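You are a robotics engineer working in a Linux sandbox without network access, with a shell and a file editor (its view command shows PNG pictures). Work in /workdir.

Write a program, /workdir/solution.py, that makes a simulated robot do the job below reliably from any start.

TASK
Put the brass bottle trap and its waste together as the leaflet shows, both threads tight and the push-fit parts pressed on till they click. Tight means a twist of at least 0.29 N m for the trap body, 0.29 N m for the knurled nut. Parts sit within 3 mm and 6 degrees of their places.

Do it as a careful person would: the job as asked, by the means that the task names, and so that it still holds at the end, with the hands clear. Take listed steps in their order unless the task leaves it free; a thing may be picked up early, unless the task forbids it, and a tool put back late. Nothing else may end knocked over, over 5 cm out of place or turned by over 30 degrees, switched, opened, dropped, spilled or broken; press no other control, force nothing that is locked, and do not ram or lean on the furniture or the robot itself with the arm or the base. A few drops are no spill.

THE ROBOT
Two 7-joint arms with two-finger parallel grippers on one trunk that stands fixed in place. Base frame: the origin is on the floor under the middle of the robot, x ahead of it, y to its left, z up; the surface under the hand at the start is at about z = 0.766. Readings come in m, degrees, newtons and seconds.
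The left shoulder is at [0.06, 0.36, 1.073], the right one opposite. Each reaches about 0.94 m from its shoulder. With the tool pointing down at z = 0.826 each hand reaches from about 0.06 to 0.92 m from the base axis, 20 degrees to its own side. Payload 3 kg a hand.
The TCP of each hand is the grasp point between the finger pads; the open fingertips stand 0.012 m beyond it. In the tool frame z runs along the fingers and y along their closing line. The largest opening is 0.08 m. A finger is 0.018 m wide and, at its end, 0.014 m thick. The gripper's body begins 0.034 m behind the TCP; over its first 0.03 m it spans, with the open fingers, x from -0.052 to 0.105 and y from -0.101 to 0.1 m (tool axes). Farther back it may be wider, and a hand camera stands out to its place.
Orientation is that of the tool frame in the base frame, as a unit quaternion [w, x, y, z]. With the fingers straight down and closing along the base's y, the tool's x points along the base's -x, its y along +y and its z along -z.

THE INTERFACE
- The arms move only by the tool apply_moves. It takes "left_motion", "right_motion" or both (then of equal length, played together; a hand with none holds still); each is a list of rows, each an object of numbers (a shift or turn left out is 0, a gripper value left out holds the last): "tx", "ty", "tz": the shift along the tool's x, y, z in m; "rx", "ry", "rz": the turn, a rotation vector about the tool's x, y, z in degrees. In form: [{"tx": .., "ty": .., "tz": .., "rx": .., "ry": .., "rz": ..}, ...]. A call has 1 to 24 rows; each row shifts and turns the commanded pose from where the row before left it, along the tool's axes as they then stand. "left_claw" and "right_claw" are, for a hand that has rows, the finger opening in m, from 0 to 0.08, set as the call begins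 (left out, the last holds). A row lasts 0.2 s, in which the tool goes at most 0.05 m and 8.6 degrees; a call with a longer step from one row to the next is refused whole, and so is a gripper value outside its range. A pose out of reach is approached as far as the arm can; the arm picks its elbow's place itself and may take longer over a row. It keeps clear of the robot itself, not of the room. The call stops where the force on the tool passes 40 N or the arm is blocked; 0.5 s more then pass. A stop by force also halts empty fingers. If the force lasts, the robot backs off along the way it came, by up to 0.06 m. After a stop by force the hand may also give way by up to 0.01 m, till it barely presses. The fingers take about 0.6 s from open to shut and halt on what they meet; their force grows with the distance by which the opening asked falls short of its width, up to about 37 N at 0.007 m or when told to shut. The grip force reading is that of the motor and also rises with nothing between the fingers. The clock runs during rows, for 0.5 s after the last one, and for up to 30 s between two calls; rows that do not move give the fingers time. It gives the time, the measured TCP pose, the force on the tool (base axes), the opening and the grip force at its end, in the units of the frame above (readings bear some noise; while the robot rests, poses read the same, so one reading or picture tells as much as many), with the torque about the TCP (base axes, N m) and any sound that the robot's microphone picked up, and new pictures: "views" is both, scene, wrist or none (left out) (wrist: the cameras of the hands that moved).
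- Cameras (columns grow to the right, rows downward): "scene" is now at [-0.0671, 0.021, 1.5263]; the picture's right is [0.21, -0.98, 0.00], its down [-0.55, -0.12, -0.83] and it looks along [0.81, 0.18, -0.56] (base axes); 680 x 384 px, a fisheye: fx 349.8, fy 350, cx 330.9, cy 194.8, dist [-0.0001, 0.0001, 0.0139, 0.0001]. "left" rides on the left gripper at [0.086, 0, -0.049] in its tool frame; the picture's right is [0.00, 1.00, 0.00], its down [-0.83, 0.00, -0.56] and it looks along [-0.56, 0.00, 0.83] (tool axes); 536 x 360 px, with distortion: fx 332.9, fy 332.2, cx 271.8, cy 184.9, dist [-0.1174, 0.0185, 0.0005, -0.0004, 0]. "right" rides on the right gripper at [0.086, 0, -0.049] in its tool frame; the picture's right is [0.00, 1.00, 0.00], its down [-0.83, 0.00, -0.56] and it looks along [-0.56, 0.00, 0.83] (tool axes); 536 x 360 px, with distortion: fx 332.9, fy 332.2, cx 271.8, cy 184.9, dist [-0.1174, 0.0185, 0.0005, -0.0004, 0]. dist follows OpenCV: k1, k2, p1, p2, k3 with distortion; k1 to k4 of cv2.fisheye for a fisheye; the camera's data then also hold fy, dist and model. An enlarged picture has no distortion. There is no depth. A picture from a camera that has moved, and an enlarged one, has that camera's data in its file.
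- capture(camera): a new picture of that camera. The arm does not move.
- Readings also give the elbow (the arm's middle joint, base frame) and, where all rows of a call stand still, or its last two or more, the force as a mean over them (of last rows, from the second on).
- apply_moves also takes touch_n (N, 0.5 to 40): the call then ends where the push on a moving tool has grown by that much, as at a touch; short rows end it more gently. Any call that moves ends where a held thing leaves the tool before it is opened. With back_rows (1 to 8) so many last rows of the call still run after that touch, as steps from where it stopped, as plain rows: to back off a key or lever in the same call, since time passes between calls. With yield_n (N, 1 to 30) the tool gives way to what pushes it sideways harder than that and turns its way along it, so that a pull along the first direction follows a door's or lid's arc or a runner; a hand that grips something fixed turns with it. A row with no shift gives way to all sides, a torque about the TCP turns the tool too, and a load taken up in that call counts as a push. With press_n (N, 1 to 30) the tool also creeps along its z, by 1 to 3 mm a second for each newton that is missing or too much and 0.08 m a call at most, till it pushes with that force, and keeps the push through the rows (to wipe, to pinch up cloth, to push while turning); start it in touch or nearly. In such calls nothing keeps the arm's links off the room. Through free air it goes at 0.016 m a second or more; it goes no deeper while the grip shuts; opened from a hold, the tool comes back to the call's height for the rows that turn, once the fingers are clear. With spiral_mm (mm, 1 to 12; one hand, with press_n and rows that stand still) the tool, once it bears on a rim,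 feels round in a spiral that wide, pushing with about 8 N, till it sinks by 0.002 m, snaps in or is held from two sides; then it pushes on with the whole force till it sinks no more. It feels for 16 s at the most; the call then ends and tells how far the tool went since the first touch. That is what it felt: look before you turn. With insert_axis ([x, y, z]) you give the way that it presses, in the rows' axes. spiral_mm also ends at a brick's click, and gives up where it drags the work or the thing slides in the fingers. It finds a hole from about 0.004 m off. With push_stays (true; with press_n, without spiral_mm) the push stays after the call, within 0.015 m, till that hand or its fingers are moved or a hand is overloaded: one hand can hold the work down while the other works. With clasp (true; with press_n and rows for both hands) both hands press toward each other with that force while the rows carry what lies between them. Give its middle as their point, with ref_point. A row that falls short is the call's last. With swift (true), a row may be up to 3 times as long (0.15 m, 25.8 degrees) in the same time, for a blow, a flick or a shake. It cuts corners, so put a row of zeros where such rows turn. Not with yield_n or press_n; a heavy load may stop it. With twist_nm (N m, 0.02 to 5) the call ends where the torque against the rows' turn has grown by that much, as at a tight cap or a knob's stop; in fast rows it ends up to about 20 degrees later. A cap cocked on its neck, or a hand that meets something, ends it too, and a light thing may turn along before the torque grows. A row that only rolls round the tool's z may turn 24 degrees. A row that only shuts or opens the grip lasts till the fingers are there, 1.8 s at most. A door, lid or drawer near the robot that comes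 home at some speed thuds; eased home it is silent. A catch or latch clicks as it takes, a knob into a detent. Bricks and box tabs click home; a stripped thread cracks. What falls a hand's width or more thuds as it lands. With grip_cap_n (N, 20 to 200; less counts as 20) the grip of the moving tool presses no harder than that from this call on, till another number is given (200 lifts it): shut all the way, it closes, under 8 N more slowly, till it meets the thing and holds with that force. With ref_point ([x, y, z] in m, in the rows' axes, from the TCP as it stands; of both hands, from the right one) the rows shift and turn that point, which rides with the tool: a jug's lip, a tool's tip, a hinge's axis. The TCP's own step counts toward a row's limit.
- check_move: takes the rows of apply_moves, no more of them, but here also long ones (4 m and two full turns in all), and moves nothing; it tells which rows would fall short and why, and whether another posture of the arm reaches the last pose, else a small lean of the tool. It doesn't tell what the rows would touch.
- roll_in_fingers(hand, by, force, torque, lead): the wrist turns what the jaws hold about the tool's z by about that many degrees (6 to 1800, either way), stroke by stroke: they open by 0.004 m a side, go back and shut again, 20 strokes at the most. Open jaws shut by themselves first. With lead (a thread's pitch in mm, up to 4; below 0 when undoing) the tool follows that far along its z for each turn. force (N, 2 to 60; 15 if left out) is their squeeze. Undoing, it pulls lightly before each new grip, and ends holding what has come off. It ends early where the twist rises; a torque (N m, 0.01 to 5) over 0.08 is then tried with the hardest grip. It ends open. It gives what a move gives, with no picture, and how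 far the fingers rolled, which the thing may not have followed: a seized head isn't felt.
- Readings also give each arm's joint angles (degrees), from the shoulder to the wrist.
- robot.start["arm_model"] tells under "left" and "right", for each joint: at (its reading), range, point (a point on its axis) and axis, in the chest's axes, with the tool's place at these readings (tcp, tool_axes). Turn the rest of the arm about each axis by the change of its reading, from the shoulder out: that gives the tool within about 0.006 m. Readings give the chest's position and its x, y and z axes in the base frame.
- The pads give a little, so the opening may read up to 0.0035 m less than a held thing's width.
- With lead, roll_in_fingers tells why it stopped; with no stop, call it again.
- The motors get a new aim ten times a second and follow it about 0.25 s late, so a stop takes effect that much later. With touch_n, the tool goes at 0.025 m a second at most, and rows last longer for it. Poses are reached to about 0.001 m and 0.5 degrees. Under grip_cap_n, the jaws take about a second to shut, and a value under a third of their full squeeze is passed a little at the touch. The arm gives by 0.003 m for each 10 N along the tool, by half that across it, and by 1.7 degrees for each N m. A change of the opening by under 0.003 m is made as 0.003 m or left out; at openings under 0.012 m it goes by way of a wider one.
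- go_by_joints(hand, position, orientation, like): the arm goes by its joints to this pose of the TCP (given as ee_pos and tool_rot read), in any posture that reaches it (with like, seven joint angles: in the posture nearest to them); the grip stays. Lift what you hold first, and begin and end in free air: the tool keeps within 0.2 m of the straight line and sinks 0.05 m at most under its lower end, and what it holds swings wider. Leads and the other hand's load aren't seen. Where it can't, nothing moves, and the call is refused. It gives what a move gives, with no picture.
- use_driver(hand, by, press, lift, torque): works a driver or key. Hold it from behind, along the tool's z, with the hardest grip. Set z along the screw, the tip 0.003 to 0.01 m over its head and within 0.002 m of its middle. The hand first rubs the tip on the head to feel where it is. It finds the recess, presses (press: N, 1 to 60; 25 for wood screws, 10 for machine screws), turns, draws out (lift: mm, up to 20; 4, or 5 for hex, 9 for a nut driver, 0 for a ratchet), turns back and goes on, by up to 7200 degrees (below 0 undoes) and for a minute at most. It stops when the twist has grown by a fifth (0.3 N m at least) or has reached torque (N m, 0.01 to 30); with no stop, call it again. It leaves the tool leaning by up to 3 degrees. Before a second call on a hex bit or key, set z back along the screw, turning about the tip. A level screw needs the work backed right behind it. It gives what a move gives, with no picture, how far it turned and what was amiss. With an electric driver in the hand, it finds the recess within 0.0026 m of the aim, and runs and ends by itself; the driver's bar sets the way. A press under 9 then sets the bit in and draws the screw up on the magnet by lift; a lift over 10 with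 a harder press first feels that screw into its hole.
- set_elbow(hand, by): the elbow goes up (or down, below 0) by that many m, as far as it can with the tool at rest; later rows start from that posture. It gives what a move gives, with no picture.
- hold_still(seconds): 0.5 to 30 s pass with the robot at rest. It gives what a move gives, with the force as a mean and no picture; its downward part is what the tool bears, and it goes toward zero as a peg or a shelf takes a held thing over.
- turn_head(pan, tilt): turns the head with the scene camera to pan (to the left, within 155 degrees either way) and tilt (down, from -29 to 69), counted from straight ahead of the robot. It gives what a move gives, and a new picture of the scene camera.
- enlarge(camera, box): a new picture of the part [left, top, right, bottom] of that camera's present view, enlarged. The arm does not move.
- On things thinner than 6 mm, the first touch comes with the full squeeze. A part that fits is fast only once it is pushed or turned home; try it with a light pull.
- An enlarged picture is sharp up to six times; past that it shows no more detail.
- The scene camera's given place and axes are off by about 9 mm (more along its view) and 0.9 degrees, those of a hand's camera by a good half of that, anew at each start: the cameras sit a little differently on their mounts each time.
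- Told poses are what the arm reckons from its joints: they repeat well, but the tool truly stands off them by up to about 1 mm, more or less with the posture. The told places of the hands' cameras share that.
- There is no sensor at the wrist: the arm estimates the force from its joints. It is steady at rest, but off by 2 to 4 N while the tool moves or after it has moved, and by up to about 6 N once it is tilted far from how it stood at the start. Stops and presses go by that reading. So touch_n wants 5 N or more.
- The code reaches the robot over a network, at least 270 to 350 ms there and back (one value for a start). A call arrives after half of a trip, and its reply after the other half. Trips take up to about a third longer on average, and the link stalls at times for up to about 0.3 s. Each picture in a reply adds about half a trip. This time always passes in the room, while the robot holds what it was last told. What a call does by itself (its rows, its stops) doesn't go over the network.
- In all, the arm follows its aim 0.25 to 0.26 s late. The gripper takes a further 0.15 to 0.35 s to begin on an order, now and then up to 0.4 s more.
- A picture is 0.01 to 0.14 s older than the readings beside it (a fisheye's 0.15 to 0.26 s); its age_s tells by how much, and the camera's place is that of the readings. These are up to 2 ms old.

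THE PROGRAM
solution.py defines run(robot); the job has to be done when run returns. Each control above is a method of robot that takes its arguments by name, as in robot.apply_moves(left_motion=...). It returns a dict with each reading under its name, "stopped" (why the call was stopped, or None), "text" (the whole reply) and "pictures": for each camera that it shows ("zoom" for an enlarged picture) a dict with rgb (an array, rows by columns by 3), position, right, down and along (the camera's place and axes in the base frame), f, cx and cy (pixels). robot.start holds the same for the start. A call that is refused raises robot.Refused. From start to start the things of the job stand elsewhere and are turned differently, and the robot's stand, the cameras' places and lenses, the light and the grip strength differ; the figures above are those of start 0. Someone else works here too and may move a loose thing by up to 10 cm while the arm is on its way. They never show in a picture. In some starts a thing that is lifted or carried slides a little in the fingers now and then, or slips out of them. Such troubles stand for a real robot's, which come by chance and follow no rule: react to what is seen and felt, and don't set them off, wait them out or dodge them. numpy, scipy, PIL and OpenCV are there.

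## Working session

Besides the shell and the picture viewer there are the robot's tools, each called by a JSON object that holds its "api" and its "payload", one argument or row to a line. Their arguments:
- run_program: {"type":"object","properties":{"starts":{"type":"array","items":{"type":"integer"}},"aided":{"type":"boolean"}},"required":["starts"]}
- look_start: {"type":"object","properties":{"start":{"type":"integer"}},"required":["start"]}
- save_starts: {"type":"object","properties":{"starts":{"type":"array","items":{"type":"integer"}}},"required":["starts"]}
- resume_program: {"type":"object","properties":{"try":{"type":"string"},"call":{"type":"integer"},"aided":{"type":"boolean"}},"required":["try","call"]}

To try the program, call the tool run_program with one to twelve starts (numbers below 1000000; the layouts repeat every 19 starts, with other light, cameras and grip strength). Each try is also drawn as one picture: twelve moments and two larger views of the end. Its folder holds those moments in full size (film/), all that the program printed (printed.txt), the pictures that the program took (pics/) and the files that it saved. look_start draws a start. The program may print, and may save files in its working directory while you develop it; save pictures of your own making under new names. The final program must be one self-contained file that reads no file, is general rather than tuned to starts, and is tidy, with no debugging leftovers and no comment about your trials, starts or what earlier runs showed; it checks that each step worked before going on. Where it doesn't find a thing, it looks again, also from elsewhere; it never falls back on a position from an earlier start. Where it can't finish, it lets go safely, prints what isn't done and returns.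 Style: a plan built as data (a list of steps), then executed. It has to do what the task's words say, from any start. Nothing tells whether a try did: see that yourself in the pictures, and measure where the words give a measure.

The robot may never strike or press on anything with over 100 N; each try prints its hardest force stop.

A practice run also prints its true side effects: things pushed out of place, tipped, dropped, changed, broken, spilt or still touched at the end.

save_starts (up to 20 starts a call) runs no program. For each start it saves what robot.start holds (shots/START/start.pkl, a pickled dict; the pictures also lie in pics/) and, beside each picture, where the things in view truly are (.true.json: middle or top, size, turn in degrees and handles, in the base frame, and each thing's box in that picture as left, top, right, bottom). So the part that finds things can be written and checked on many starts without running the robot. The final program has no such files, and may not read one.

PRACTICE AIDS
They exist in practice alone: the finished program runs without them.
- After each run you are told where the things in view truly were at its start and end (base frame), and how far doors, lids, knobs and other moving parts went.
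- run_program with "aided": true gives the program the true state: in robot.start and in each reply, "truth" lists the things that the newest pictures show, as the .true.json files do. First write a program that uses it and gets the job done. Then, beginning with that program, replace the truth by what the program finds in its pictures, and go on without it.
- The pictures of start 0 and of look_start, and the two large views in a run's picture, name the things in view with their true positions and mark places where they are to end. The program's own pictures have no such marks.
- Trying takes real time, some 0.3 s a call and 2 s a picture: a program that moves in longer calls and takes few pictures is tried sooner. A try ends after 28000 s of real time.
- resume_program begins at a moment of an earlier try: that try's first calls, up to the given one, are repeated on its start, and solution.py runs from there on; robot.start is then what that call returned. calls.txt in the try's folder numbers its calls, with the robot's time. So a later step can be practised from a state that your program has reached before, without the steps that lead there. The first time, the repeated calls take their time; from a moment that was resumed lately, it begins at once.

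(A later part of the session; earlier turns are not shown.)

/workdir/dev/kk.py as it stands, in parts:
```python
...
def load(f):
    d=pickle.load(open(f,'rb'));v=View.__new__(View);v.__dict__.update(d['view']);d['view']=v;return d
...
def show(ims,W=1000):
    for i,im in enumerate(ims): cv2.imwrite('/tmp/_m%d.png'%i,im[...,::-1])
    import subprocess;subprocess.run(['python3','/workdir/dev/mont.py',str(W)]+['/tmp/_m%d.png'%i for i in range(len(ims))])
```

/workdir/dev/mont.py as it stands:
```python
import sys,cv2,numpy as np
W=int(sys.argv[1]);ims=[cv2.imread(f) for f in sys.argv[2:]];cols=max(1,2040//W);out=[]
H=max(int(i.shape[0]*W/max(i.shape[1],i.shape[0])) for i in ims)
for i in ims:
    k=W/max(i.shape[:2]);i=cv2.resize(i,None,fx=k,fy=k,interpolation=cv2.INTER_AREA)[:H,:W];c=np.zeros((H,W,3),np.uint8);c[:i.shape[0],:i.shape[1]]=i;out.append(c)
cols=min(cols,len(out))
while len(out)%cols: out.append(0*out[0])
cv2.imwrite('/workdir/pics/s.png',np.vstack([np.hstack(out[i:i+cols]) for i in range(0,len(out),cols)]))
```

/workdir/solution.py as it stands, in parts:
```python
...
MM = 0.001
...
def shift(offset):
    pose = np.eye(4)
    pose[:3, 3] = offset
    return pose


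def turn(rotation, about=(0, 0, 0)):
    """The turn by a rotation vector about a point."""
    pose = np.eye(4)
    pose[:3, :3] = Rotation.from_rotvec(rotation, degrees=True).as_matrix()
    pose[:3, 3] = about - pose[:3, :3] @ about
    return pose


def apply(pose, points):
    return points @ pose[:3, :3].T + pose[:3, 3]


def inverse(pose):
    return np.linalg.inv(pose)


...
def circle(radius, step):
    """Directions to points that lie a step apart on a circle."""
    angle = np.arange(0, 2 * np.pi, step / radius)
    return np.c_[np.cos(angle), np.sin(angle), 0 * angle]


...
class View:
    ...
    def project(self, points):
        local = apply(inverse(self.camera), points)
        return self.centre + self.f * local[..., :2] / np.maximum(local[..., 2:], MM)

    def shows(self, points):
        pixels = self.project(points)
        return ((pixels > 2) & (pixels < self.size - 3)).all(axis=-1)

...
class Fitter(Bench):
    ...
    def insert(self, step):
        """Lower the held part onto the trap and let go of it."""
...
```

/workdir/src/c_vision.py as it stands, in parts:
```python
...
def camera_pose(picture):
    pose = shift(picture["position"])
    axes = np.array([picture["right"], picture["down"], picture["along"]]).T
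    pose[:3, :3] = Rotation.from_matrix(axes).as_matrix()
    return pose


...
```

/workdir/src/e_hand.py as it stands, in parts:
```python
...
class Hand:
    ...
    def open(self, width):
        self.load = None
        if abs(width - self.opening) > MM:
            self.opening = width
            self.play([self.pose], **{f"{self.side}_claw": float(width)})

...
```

{"api": "run_program", "payload": {
  "starts": [1],
  "aided": true
}}

```text
start 1: the program ran to its end; ended at 89 s after 57 calls; force stops 0; side effects: none; picture: runs/020_start1/film.png
truly, at the start (base frame, m): black seal middle [0.528, 0.21, 0.785], turned -90.0 degrees; inlet tube middle [0.758, 0.185, 0.83], turned -90.0 degrees; blue washer middle [0.605, 0.22, 0.786], turned -90.0 degrees; white seal middle [0.533, -0.14, 0.786], turned -90.0 degrees; hair catcher middle [0.432, 0.1, 0.777], turned 178.0 degrees; trap body middle [0.683, 0.224, 0.808], turned -90.0 degrees; knurled nut middle [0.62, -0.115, 0.784], turned -90.0 degrees; waste body middle [0.533, -0.05, 0.8], turned -90.0 degrees; waste flange middle [0.533, -0.23, 0.784], turned -90.0 degrees; waste dome middle [0.62, -0.205, 0.783], turned -90.0 degrees; wad of toilet paper middle [0.53, 0.338, 0.783], turned 8.0 degrees; wad of toilet paper middle [0.624, 0.328, 0.785], turned 121.0 degrees; lid middle [0.6, 0.41, 0.814], turned -90.0 degrees; trap bottle middle [0.583, 0.075, 0.816], turned -90.0 degrees; face cream jar middle [0.6, 0.41, 0.791], turned -90.0 degrees; bottle trap leaflet middle [0.735, -0.085, 0.923], turned -90.0 degrees
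truly, at the end (base frame, m): black seal middle [0.528, 0.21, 0.785], turned -90.0 degrees; inlet tube middle [0.758, 0.185, 0.83], turned -90.0 degrees; blue washer middle [0.605, 0.22, 0.786], turned -90.0 degrees; white seal middle [0.533, -0.14, 0.786], turned -90.0 degrees; hair catcher middle [0.432, 0.1, 0.777], turned 178.0 degrees; trap body middle [0.683, 0.224, 0.808], turned -90.0 degrees; knurled nut middle [0.62, -0.115, 0.784], turned -90.0 degrees; waste body middle [0.533, -0.05, 0.8], turned -90.0 degrees; waste flange middle [0.533, -0.23, 0.784], turned -90.0 degrees; waste dome middle [0.62, -0.205, 0.783], turned -90.0 degrees; measuring jug middle [0.855, 0.295, 0.838], turned -94.0 degrees; wad of toilet paper middle [0.624, 0.328, 0.785], turned 121.0 degrees; tooth glass middle [0.875, 0.13, 0.812], turned -90.0 degrees; trap bottle middle [0.583, 0.075, 0.816], turned -90.0 degrees; lid middle [0.6, 0.41, 0.814], turned -90.0 degrees; bottle trap leaflet middle [0.729, -0.065, 0.923], turned -98.0 degrees
[]
4 -0.01 gap 27 [ 11.4  11.9  18.4 116.2  -4.7  52.6  10. ] [ 10.7  17.1   9.9 118.4  83.4   1.3  91.4] [([0.735, -0.085, 0.923], -90.0, 0)] [] 14.9
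4 0.005 gap 15 [ 11.6  14.   17.5 113.4  -5.   53.3   9.4] [ 11.3  18.8   8.7 116.3  79.5   2.   94.7] [([0.733, -0.084, 0.923], -91.0, 0)] [([0.729, -0.065, 0.923], -98.0, 0)] 29.6
1 -0.06 gap 69 [ 13.6   4.7  18.2 125.5  -2.2  50.1  10.9] [ 10.2  11.   12.1 124.4 100.7   0.7  75.9] [([0.729, -0.065, 0.923], -98.0, 0)] [] 41.4
1 -0.045 gap 57 [ 14.6   6.8  16.4 122.8  -2.5  50.7  10.1] [ 10.3  12.9  11.7 122.6  96.2   0.2  79.8] [([0.729, -0.065, 0.923], -98.0, 0)] [] 53.3
1 -0.03 gap 44 [ 14.5   9.   16.  119.9  -3.2  51.5  10.1] [  9.6  14.8  12.  120.5  92.    0.6  83.4] [([0.729, -0.065, 0.923], -98.0, 0)] [] 65.1
1 -0.015 gap 33 [ 13.7  11.   16.1 117.2  -3.7  52.2   9.5] [  9.3  16.5  11.7 118.9  85.7   0.9  88.9] [([0.729, -0.065, 0.923], -98.0, 0)] [([0.729, -0.065, 0.923], -98.0, 0)] 76.7
1 0 gap 20 [ 14.   13.1  15.2 114.4  -4.2  52.9   9.3] [  9.7  18.4  10.7 116.9  81.5   1.3  92.7] [([0.729, -0.065, 0.923], -98.0, 0)] [([0.729, -0.065, 0.923], -98.0, 0)] 88.2
```

```bash
cd /workdir; cp /tmp/sol_018.py solution.py; cat > dev/t_leaf.py <<'E'
import sys
sys.path.insert(0,'/workdir/dev')
from kk import *
import json
def over(v,kit,lean,L):
    im=v.rgb.copy();k=1
    T=kit@shift(X*.0945)@turn(Y*lean)
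    for a,b in (((0,50,0),(0,50,L)),((0,50,L),(0,-370,L)),((0,50,0),(0,-370,0)),((0,-370,0),(0,-370,L))):
        P=apply(T,np.linspace(a,b,60)*MM);P=P[v.shows(P)&(apply(inverse(v.camera),P)[:,2]>0)]
        for u in v.project(P): cv2.circle(im,(int(u[0]),int(u[1])),2,(255,0,255),-1)
    return im
ims=[]
for f in ('018_start12/k0030_survey.pkl','018_start3/k0030_survey.pkl','018_start3/k0031_survey.pkl','018_start12/k0114_examine.pkl'):
    d=load('/workdir/runs/'+f);ims.append(over(d['view'],d['state']['kit'],21.3,317))
show(ims,800)
E
python3 dev/t_leaf.py
```

```text
(no output)
```

View /workdir/pics/s.png

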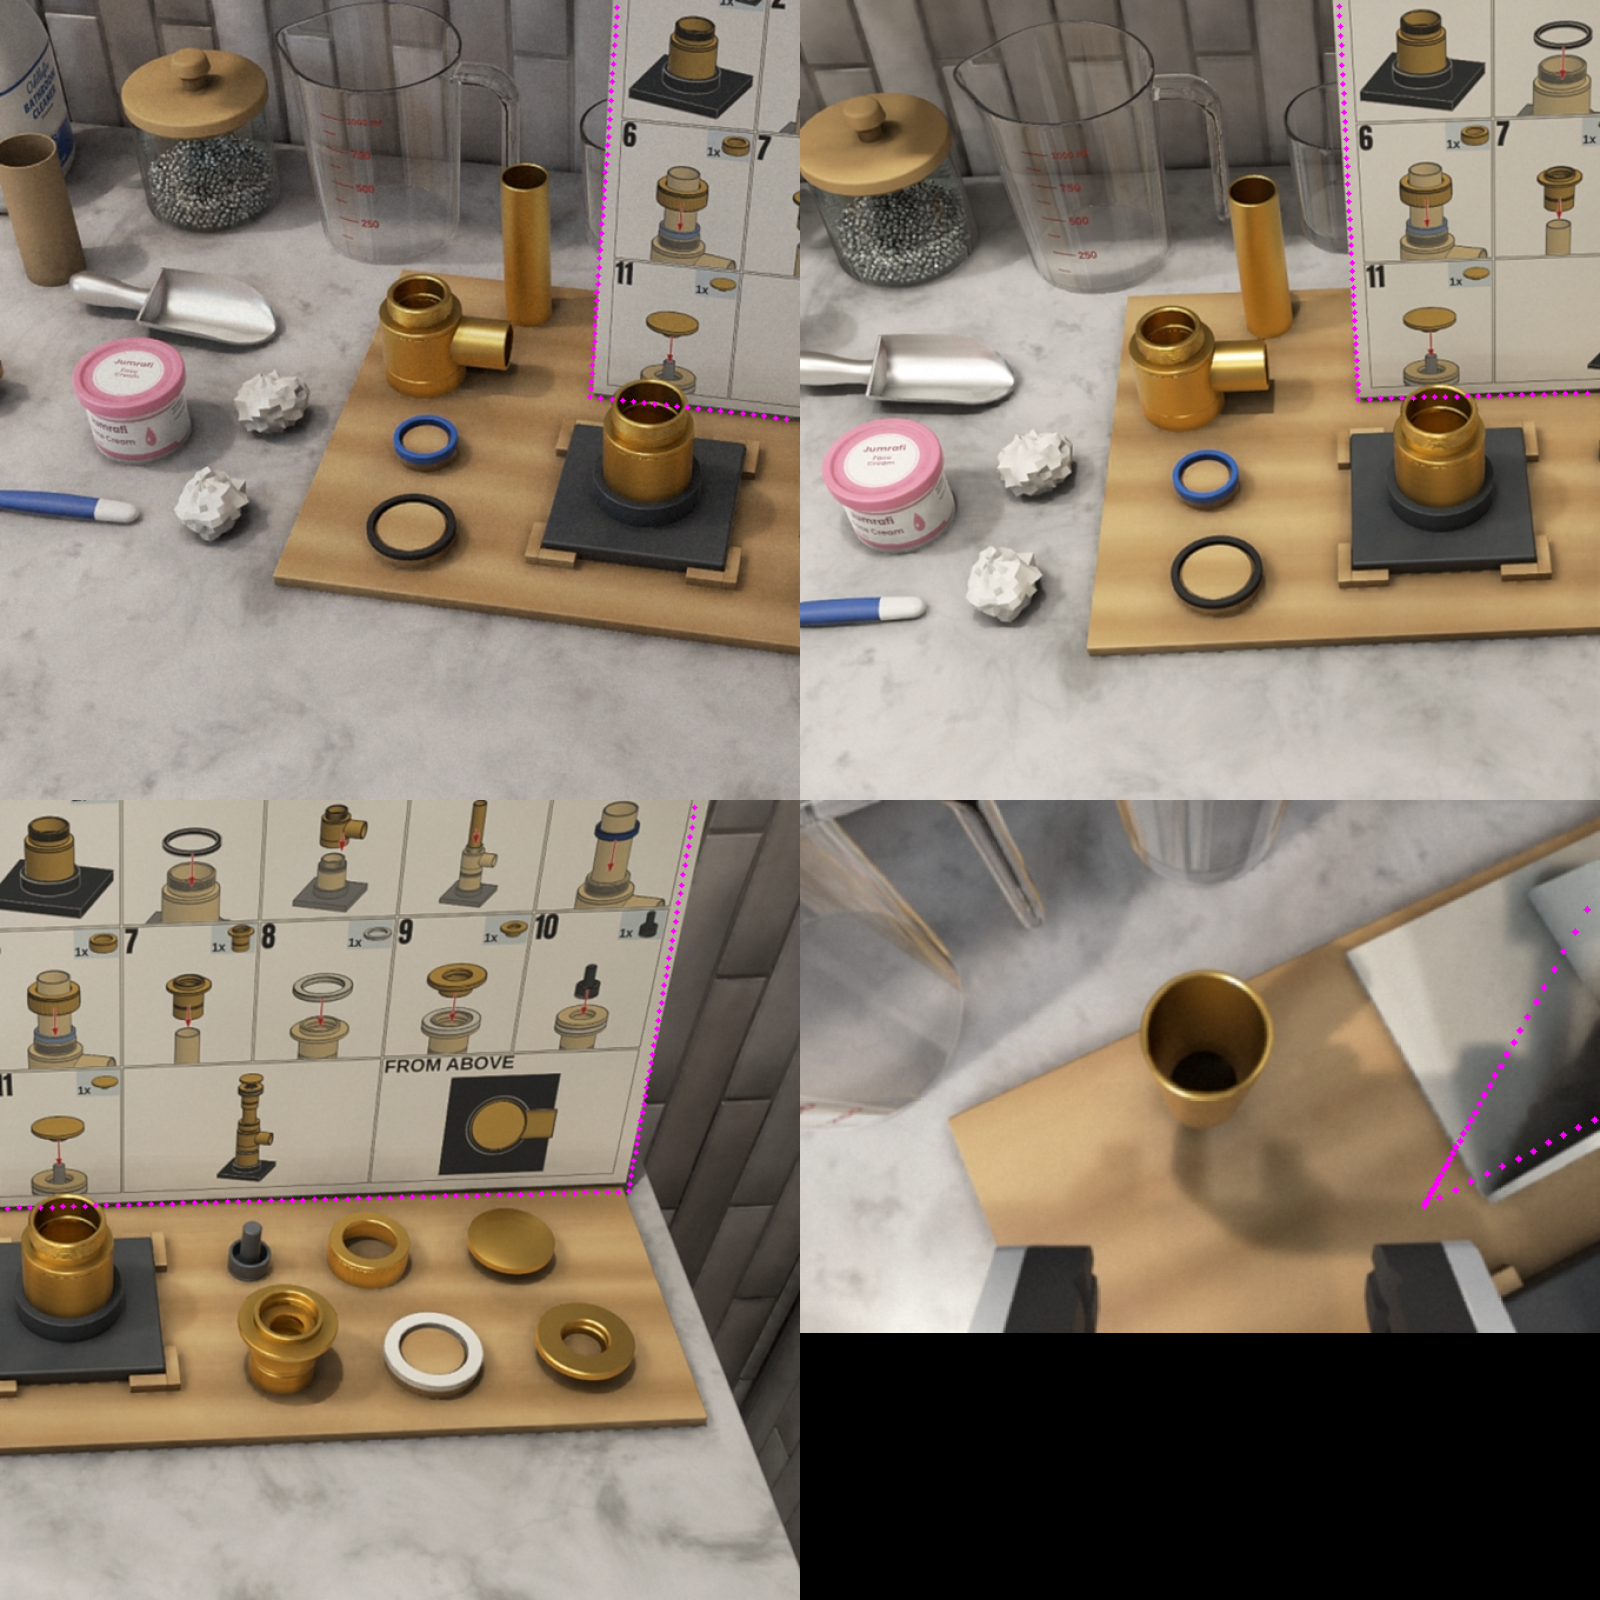

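```bash
cd /workdir; ls runs/018_start3/pics | head -20; cat runs/018_start3/pics/$(ls runs/018_start3/pics | grep scene.json | head -1); cat > dev/t_leaf.py <<'E'
import sys
sys.path.insert(0,'/workdir/dev')
from kk import *
import json
ims=[]
for run in ('018_start3','018_start12'):
    f=sorted(glob.glob(f'/workdir/runs/{run}/pics/*scene.json'))[1];j=json.load(open(f));im=cv2.imread(f[:-4]+'png')[...,::-1]
    k=4;im=cv2.resize(im,None,fx=k,fy=k,interpolation=cv2.INTER_CUBIC)
    d=load(f'/workdir/runs/{run}/k0030_survey.pkl');cam=d['view'].camera;kit=d['state']['kit']
    j['along']=j.get('along',j.get('look'));told=camera_pose(j);cam=shift((d['view'].camera-d['view'].told)[:3,3])@told
    us=[]
    for lean,c in ((21.3,(255,0,255)),(15,(0,255,0)),(10,(0,255,255))):
        T=kit@shift(X*.0945)@turn(Y*lean);L=296/np.cos(np.radians(lean))
        for a,b in (((0,50,0),(0,50,L)),((0,50,L),(0,-370,L)),((0,50,0),(0,-370,0)),((0,-370,0),(0,-370,L))):
            P=apply(inverse(cam),apply(T,np.linspace(a,b,30)*MM));r=np.hypot(P[:,0],P[:,1]);th=np.arctan2(r,P[:,2]);th=th*(1+j['dist'][0]*th**2+j['dist'][1]*th**4+j['dist'][2]*th**6)
            u=np.array([j['cx'],j['cy']])+j['f']*(th/r)[:,None]*P[:,:2];us.append(u)
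            for p in u: cv2.circle(im,(int(k*p[0]+1.5),int(k*p[1]+1.5)),2,c,-1)
    u=np.vstack(us)*k;lo=np.maximum(u.min(0)-60,0).astype(int);hi=(u.max(0)+60).astype(int);ims.append(im[lo[1]:hi[1],lo[0]:hi[0]])
show(ims,900)
E
python3 dev/t_leaf.py
```

```text
000_left.json
000_left.png
000_right.json
000_right.png
000_scene.json
000_scene.png
003_scene.json
003_scene.png
004_zoom.json
004_zoom.png
007_zoom.json
007_zoom.png
009_zoom.json
009_zoom.png
012_zoom.json
012_zoom.png
014_zoom.json
014_zoom.png
018_zoom.json
018_zoom.png
{"position": [-0.0678, 0.0027, 1.5192], "right": [0.0279, -0.9996, 0.0], "down": [-0.6178, -0.0172, -0.7862], "along": [0.7859, 0.0219, -0.618], "f": 349.8, "cx": 330.9, "cy": 194.8, "fy": 350.0, "dist": [-0.0001, 0.0001, 0.0139, 0.0001], "model": "fisheye", "age_s": 0.241}
```

View /workdir/pics/s.png

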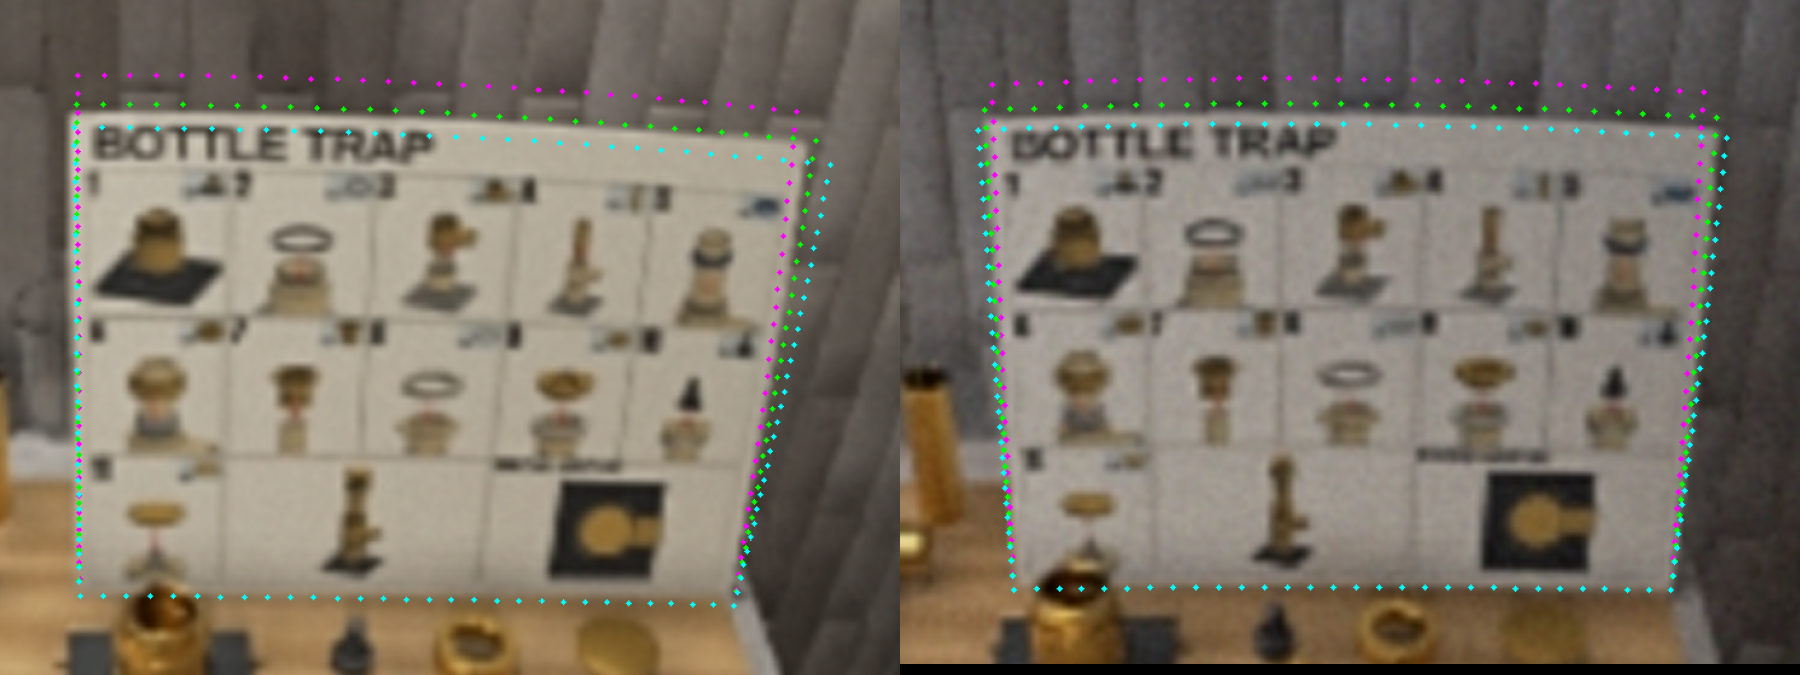

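```bash
cd /workdir/src; wc -l *.py; cat build.sh; cat a_head.py b_parts.py
```

```text
   72 a_head.py
  184 b_parts.py
  254 c_vision.py
  240 d_room.py
  135 e_hand.py
  250 f_job.py
  274 g_fit.py
  100 h_screw.py
   93 i_plan.py
 1602 total
#!/bin/bash
# build.sh [dev files...] -> /workdir/solution.py
cd /workdir; cat src/[a-i]_*.py > solution.py
for f in "$@"; do echo >> solution.py; cat dev/$f >> solution.py; done
python3 -m py_compile solution.py && wc -l solution.py
"""Put the brass bottle trap and its waste together as the leaflet shows.

The job is the list PLAN at the end of this file. Every part is found by fitting its
outline to the camera pictures, and every arm pose is checked for reach and clearance
before the arm goes there. Lengths are in m unless marked mm, angles are in degrees,
and a pose is a 4 x 4 matrix in the base frame.
"""
import itertools
from dataclasses import dataclass, replace

import cv2
import numpy as np
from scipy.optimize import least_squares
from scipy.spatial.transform import Rotation

MM = 0.001
X, Y, Z = np.eye(3)


class Trouble(Exception):
    """A step did not work; it may be tried again."""


# ---------------------------------------------------------------- poses

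def shift(offset):
    pose = np.eye(4)
    pose[:3, 3] = offset
    return pose


def turn(rotation, about=(0, 0, 0)):
    """The turn by a rotation vector about a point."""
    pose = np.eye(4)
    pose[:3, :3] = Rotation.from_rotvec(rotation, degrees=True).as_matrix()
    pose[:3, 3] = about - pose[:3, :3] @ about
    return pose


def apply(pose, points):
    return points @ pose[:3, :3].T + pose[:3, 3]


def inverse(pose):
    return np.linalg.inv(pose)


def unit(vector):
    return vector / np.linalg.norm(vector, axis=-1, keepdims=True)


def rotation_of(pose):
    return Rotation.from_matrix(pose[:3, :3]).as_rotvec(degrees=True)


def lean_of(pose):
    return np.degrees(np.arccos(np.clip(pose[2, 2], -1, 1)))


def heading_of(vector):
    return np.degrees(np.arctan2(vector[1], vector[0]))


def wrapped(angle):
    return (angle + 180) % 360 - 180


def tool_pose(position, yaw=0.0, tilt=0.0):
    """Fingers down and the camera behind them; a tilt swings the fingers forward."""
    return shift(position) @ turn(Z * yaw) @ turn(Y * (180 - tilt))


# ---------------------------------------------------------------- the parts

def circle(radius, step):
    """Directions to points that lie a step apart on a circle."""
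    angle = np.arange(0, 2 * np.pi, step / radius)
    return np.c_[np.cos(angle), np.sin(angle), 0 * angle]


class Turned:
    """A round solid, from its section: (radius, height[, chamfer]) in mm, anticlockwise."""

    def __init__(self, section, lines=()):
        corners = np.array([corner[:2] for corner in section], float)
        points = []
        for i, corner in enumerate(corners):
            back, on = corners[i - 1] - corner, corners[(i + 1) % len(corners)] - corner
            chamfer = section[i][2] if len(section[i]) > 2 else 0.5
            if chamfer and corner[0] and back[0] * on[1] < back[1] * on[0]:
                points += [corner + chamfer * unit(back), corner + chamfer * unit(on)]
            else:
                points.append(corner)
        points = np.array(points)
        self.section = points * MM
        self.circles = [c * MM for c in np.array([*points, *lines]) if c[0]]
        self.radius, self.height = self.section.max(axis=0)
        self.centre, self.reach = Z * self.height / 2, np.hypot(self.radius, self.height / 2)
        mask = np.zeros((int(self.height * 1e4) + 200, int(self.radius * 1e4) + 100), np.uint8)
        cv2.fillPoly(mask, [np.round(points * 10 + [0, 100]).astype(np.int32)], 1)
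        self.mask = cv2.erode(mask, np.ones((3, 3))).astype(bool)
        self.field = cv2.distanceTransform(1 - mask, cv2.DIST_L2, 5) * MM / 10

    def cells(self, points):
        """The nearest cells of the section's grid, and how far off that grid the points are."""
        across, up = np.hypot(points[..., 0], points[..., 1]) * 1e4 + 0.5, points[..., 2] * 1e4 + 100.5
        columns, rows = np.minimum(across, self.mask.shape[1] - 1), np.clip(up, 0, len(self.mask) - 1)
        return (rows.astype(int), columns.astype(int)), (across - columns, up - rows)

    def holds(self, points):
        return self.mask[self.cells(points)[0]]

    def distance(self, points):
        cells, beyond = self.cells(points)
        return np.hypot(self.field[cells], np.hypot(*beyond) * MM / 10)

    def skin(self, step):
        """Points all over its surface."""
        circles = []
        for one, other in zip(self.section, np.roll(self.section, -1, axis=0)):
            count = int(np.linalg.norm(other - one) / step + 0.8)
            circles += [one + (other - one) * (i + 0.5) / count for i in range(count)]
        return np.vstack([circle(radius, step) * radius + Z * height
                          for radius, height in circles if radius])

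    def edges(self, eye, step):
        """Points on the circles and on the flanks seen from eye, with their tangents."""
        points, tangents = [], []
        for radius, height in self.circles:
            ways = circle(radius, step)
            points.append(ways * radius + Z * height)
            tangents.append(np.cross(Z, ways))
        for (radius, low), (other, high) in zip(self.section, np.roll(self.section, -1, axis=0)):
            if radius == other and high > low + step and np.hypot(*eye[:2]) > radius > 0:
                heights = np.arange(low + step / 2, high, step / 2)[:, None]
                for side in (1, -1):
                    angle = np.arctan2(eye[1], eye[0]) + side * np.arccos(radius / np.hypot(*eye[:2]))
                    points.append(radius * (np.cos(angle) * X + np.sin(angle) * Y) + heights * Z)
                    tangents.append(np.ones_like(heights) * Z)
        return np.vstack(points), np.vstack(tangents)


class Block:
    """A box, from its extents along x, y and z in mm."""

    def __init__(self, *extents):
        self.low, self.high = np.array(extents).T * MM
        self.centre, self.reach = (self.low + self.high) / 2, np.linalg.norm(self.high - self.low) / 2

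    def holds(self, points):
        return ((points > self.low) & (points < self.high - MM / 5)).all(axis=-1)

    def distance(self, points):
        beyond = np.maximum(self.low - points, points - self.high)
        return np.linalg.norm(np.maximum(beyond, 0), axis=-1) + np.minimum(beyond.max(axis=-1), 0)

    def skin(self, step):
        """Points all over its surface."""
        ticks = [np.linspace(a, b, int((b - a) / step) + 2) for a, b in zip(self.low, self.high)]
        points = np.array(list(itertools.product(*ticks)))
        return points[((points == self.low) | (points == self.high)).any(axis=1)]

    def edges(self, eye, step):
        """Points on the edges of its top face, with their tangents."""
        points, tangents = [], []
        for axis, way in enumerate((X, Y)):
            along = np.arange(0, self.high[axis] - self.low[axis], step)[:, None]
            points += [self.high - along * way, np.r_[self.low[:2], self.high[2]] + along * way]
            tangents += [np.ones_like(along) * way] * 2
        return np.vstack(points), np.vstack(tangents)


@dataclass(eq=False)
class Part:
    """A part of the kit. Its frame has the origin in its foot and z along its axis. Sizes in mm."""
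    name: str
    shape: Turned
    colour: str
    seat: float = 0         # height of its foot over the board in the finished trap
    pinch: float = 0        # height at which the fingers take it
    width: float = 0        # its width there
    tips: float = 0         # height under which the fingertips may not reach
    wall: float = 0         # for a soft ring, which is taken by its wall: the wall's radius
    ledge: tuple = (0, 0)   # to press it down: the fingers' opening and the height they bear on
    pedestal: float = 0     # height of the pedestal it is laid out on
    rests: tuple = ()       # leans at which it can come to rest other than upright
    reversible: bool = False
    extras: tuple = ()      # pieces that are not round about its axis, each a shape and a pose

    def solids(self, pose):
        return [(self.shape, pose)] + [(shape, pose @ place) for shape, place in self.extras]

    def middle(self, pose):
        return apply(pose, self.shape.centre)

    def resting(self, lean, heading):
        """Its pose when it lies on the plane z = 0 with its middle over the origin."""
        pose = turn(Z * heading) @ turn(Y * lean) @ shift(-self.shape.centre)
        return shift(-Z * self.lowest(pose)) @ pose

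    def lowest(self, pose):
        return pose[2, 3] + (self.shape.section @ [-np.hypot(*pose[:2, 2]), pose[2, 2]]).min()

    def highest(self, pose):
        return pose[2, 3] + (self.shape.section @ [np.hypot(*pose[:2, 2]), pose[2, 2]]).max()


def ring(inner, outer, height, mouth=0.9):
    return Turned([(inner, 0, mouth), (outer, 0), (outer, height), (inner, height)])


STAND = Block((-55, 55), (-55, 55), (0, 9.8))
BOTTLE = Part(
    "bottle", Turned([(0, 9.8), (32.6, 9.8, 0), (32.6, 26.5), (26.7, 26.5), (26.7, 66.2), (21, 66.2),
                      (21, 72.5), (21.7, 72.5, 0), (21.7, 83), (18.8, 83, 1), (18.8, 26, 0), (0, 26)],
                     lines=[(26.7, 61.8), (18.8, 65.4)]),
    "brass", extras=[(STAND, np.eye(4))])
BLACK_SEAL = Part(
    "black seal", ring(22.3, 26.7, 5), "dark",
    seat=66, pinch=4, width=4.9, tips=2.8, wall=23.6, ledge=(45.4, 5), pedestal=8)
BODY = Part(
    "trap body", Turned([(22.3, 0), (26.7, 0), (26.7, 52), (20.4, 52), (20.4, 66), (16.2, 66, 1.3),
                         (16.2, 12, 0), (22.3, 12)], lines=[(26.7, 13), (26.7, 48.5)]),
    "brass", seat=71, pinch=61, width=40.8, tips=54.5, ledge=(28, 66),
    extras=[(ring(13, 15.5, 36, 0.5), shift([0.0215, 0, 0.0315]) @ turn(Y * 90))])
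TUBE = Part(
    "inlet tube", Turned([(14.4, 0, 0), (15.7, 0), (15.7, 110), (14.4, 110, 0)]), "brass",
    seat=93, pinch=100, width=31.4, tips=70, ledge=(18, 110), rests=(90,), reversible=True)
WASHER = Part(
    "blue washer", ring(16.2, 19.7, 7, 0.8), "blue",
    seat=137, pinch=4, width=39.4, tips=0.8, ledge=(33.4, 7), pedestal=8)
NUT = Part(
    "knurled nut", Turned([(20.9, 0), (24.7, 0), (24.7, 19), (16.3, 19, 0.9), (16.3, 16, 0),
                           (20.9, 16)]),
    "brass", seat=128, pinch=11, width=49.4, tips=3.5, ledge=(36, 19), rests=(90,))
WASTE = Part(
    "waste body", Turned([(16.2, 0), (19.3, 0), (19.3, 40), (28.7, 40), (28.7, 44), (19.6, 44),
                          (19.6, 50), (16.7, 50, 0.7), (16.7, 38), (9.7, 38), (9.7, 16, 0), (16.2, 16)],
                         lines=[(19.3, 16), (19.3, 18.5)]),
    "brass", seat=187, pinch=42, width=57.4, tips=28, ledge=(24, 50), rests=(77,))
WHITE_SEAL = Part(
    "white seal", ring(20.1, 28.7, 6), "white",
    seat=231, pinch=5, width=8.9, tips=2.8, wall=23.6, ledge=(42, 6), pedestal=8)
FLANGE = Part(
    "flange", Turned([(13.7, 0), (16.4, 0), (16.4, 12), (28.7, 12), (28.7, 18, 1), (13.7, 18, 1)]),
    "brass", seat=225, pinch=15, width=57.4, tips=6, ledge=(28, 18), rests=(44,))
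CATCHER = Part(
    "hair catcher", Turned([(0, 0), (13.2, 0), (13.2, 14), (11.5, 14, 0), (11.5, 2), (6, 2), (6, 36),
                            (0, 36)]),
    "dark", seat=225, pinch=31, width=12, tips=21, ledge=(0, 36), rests=(108,))
DOME = Part(
    "dome", Turned([(6.4, 0), (10.2, 0), (10.2, 10), (26.9, 10), (26.9, 14.5), (0, 17), (0, 10),
                    (6.4, 10)]),
    "brass", seat=251, pinch=12, width=53.8, tips=3, ledge=(0, 17), rests=(31,))
```

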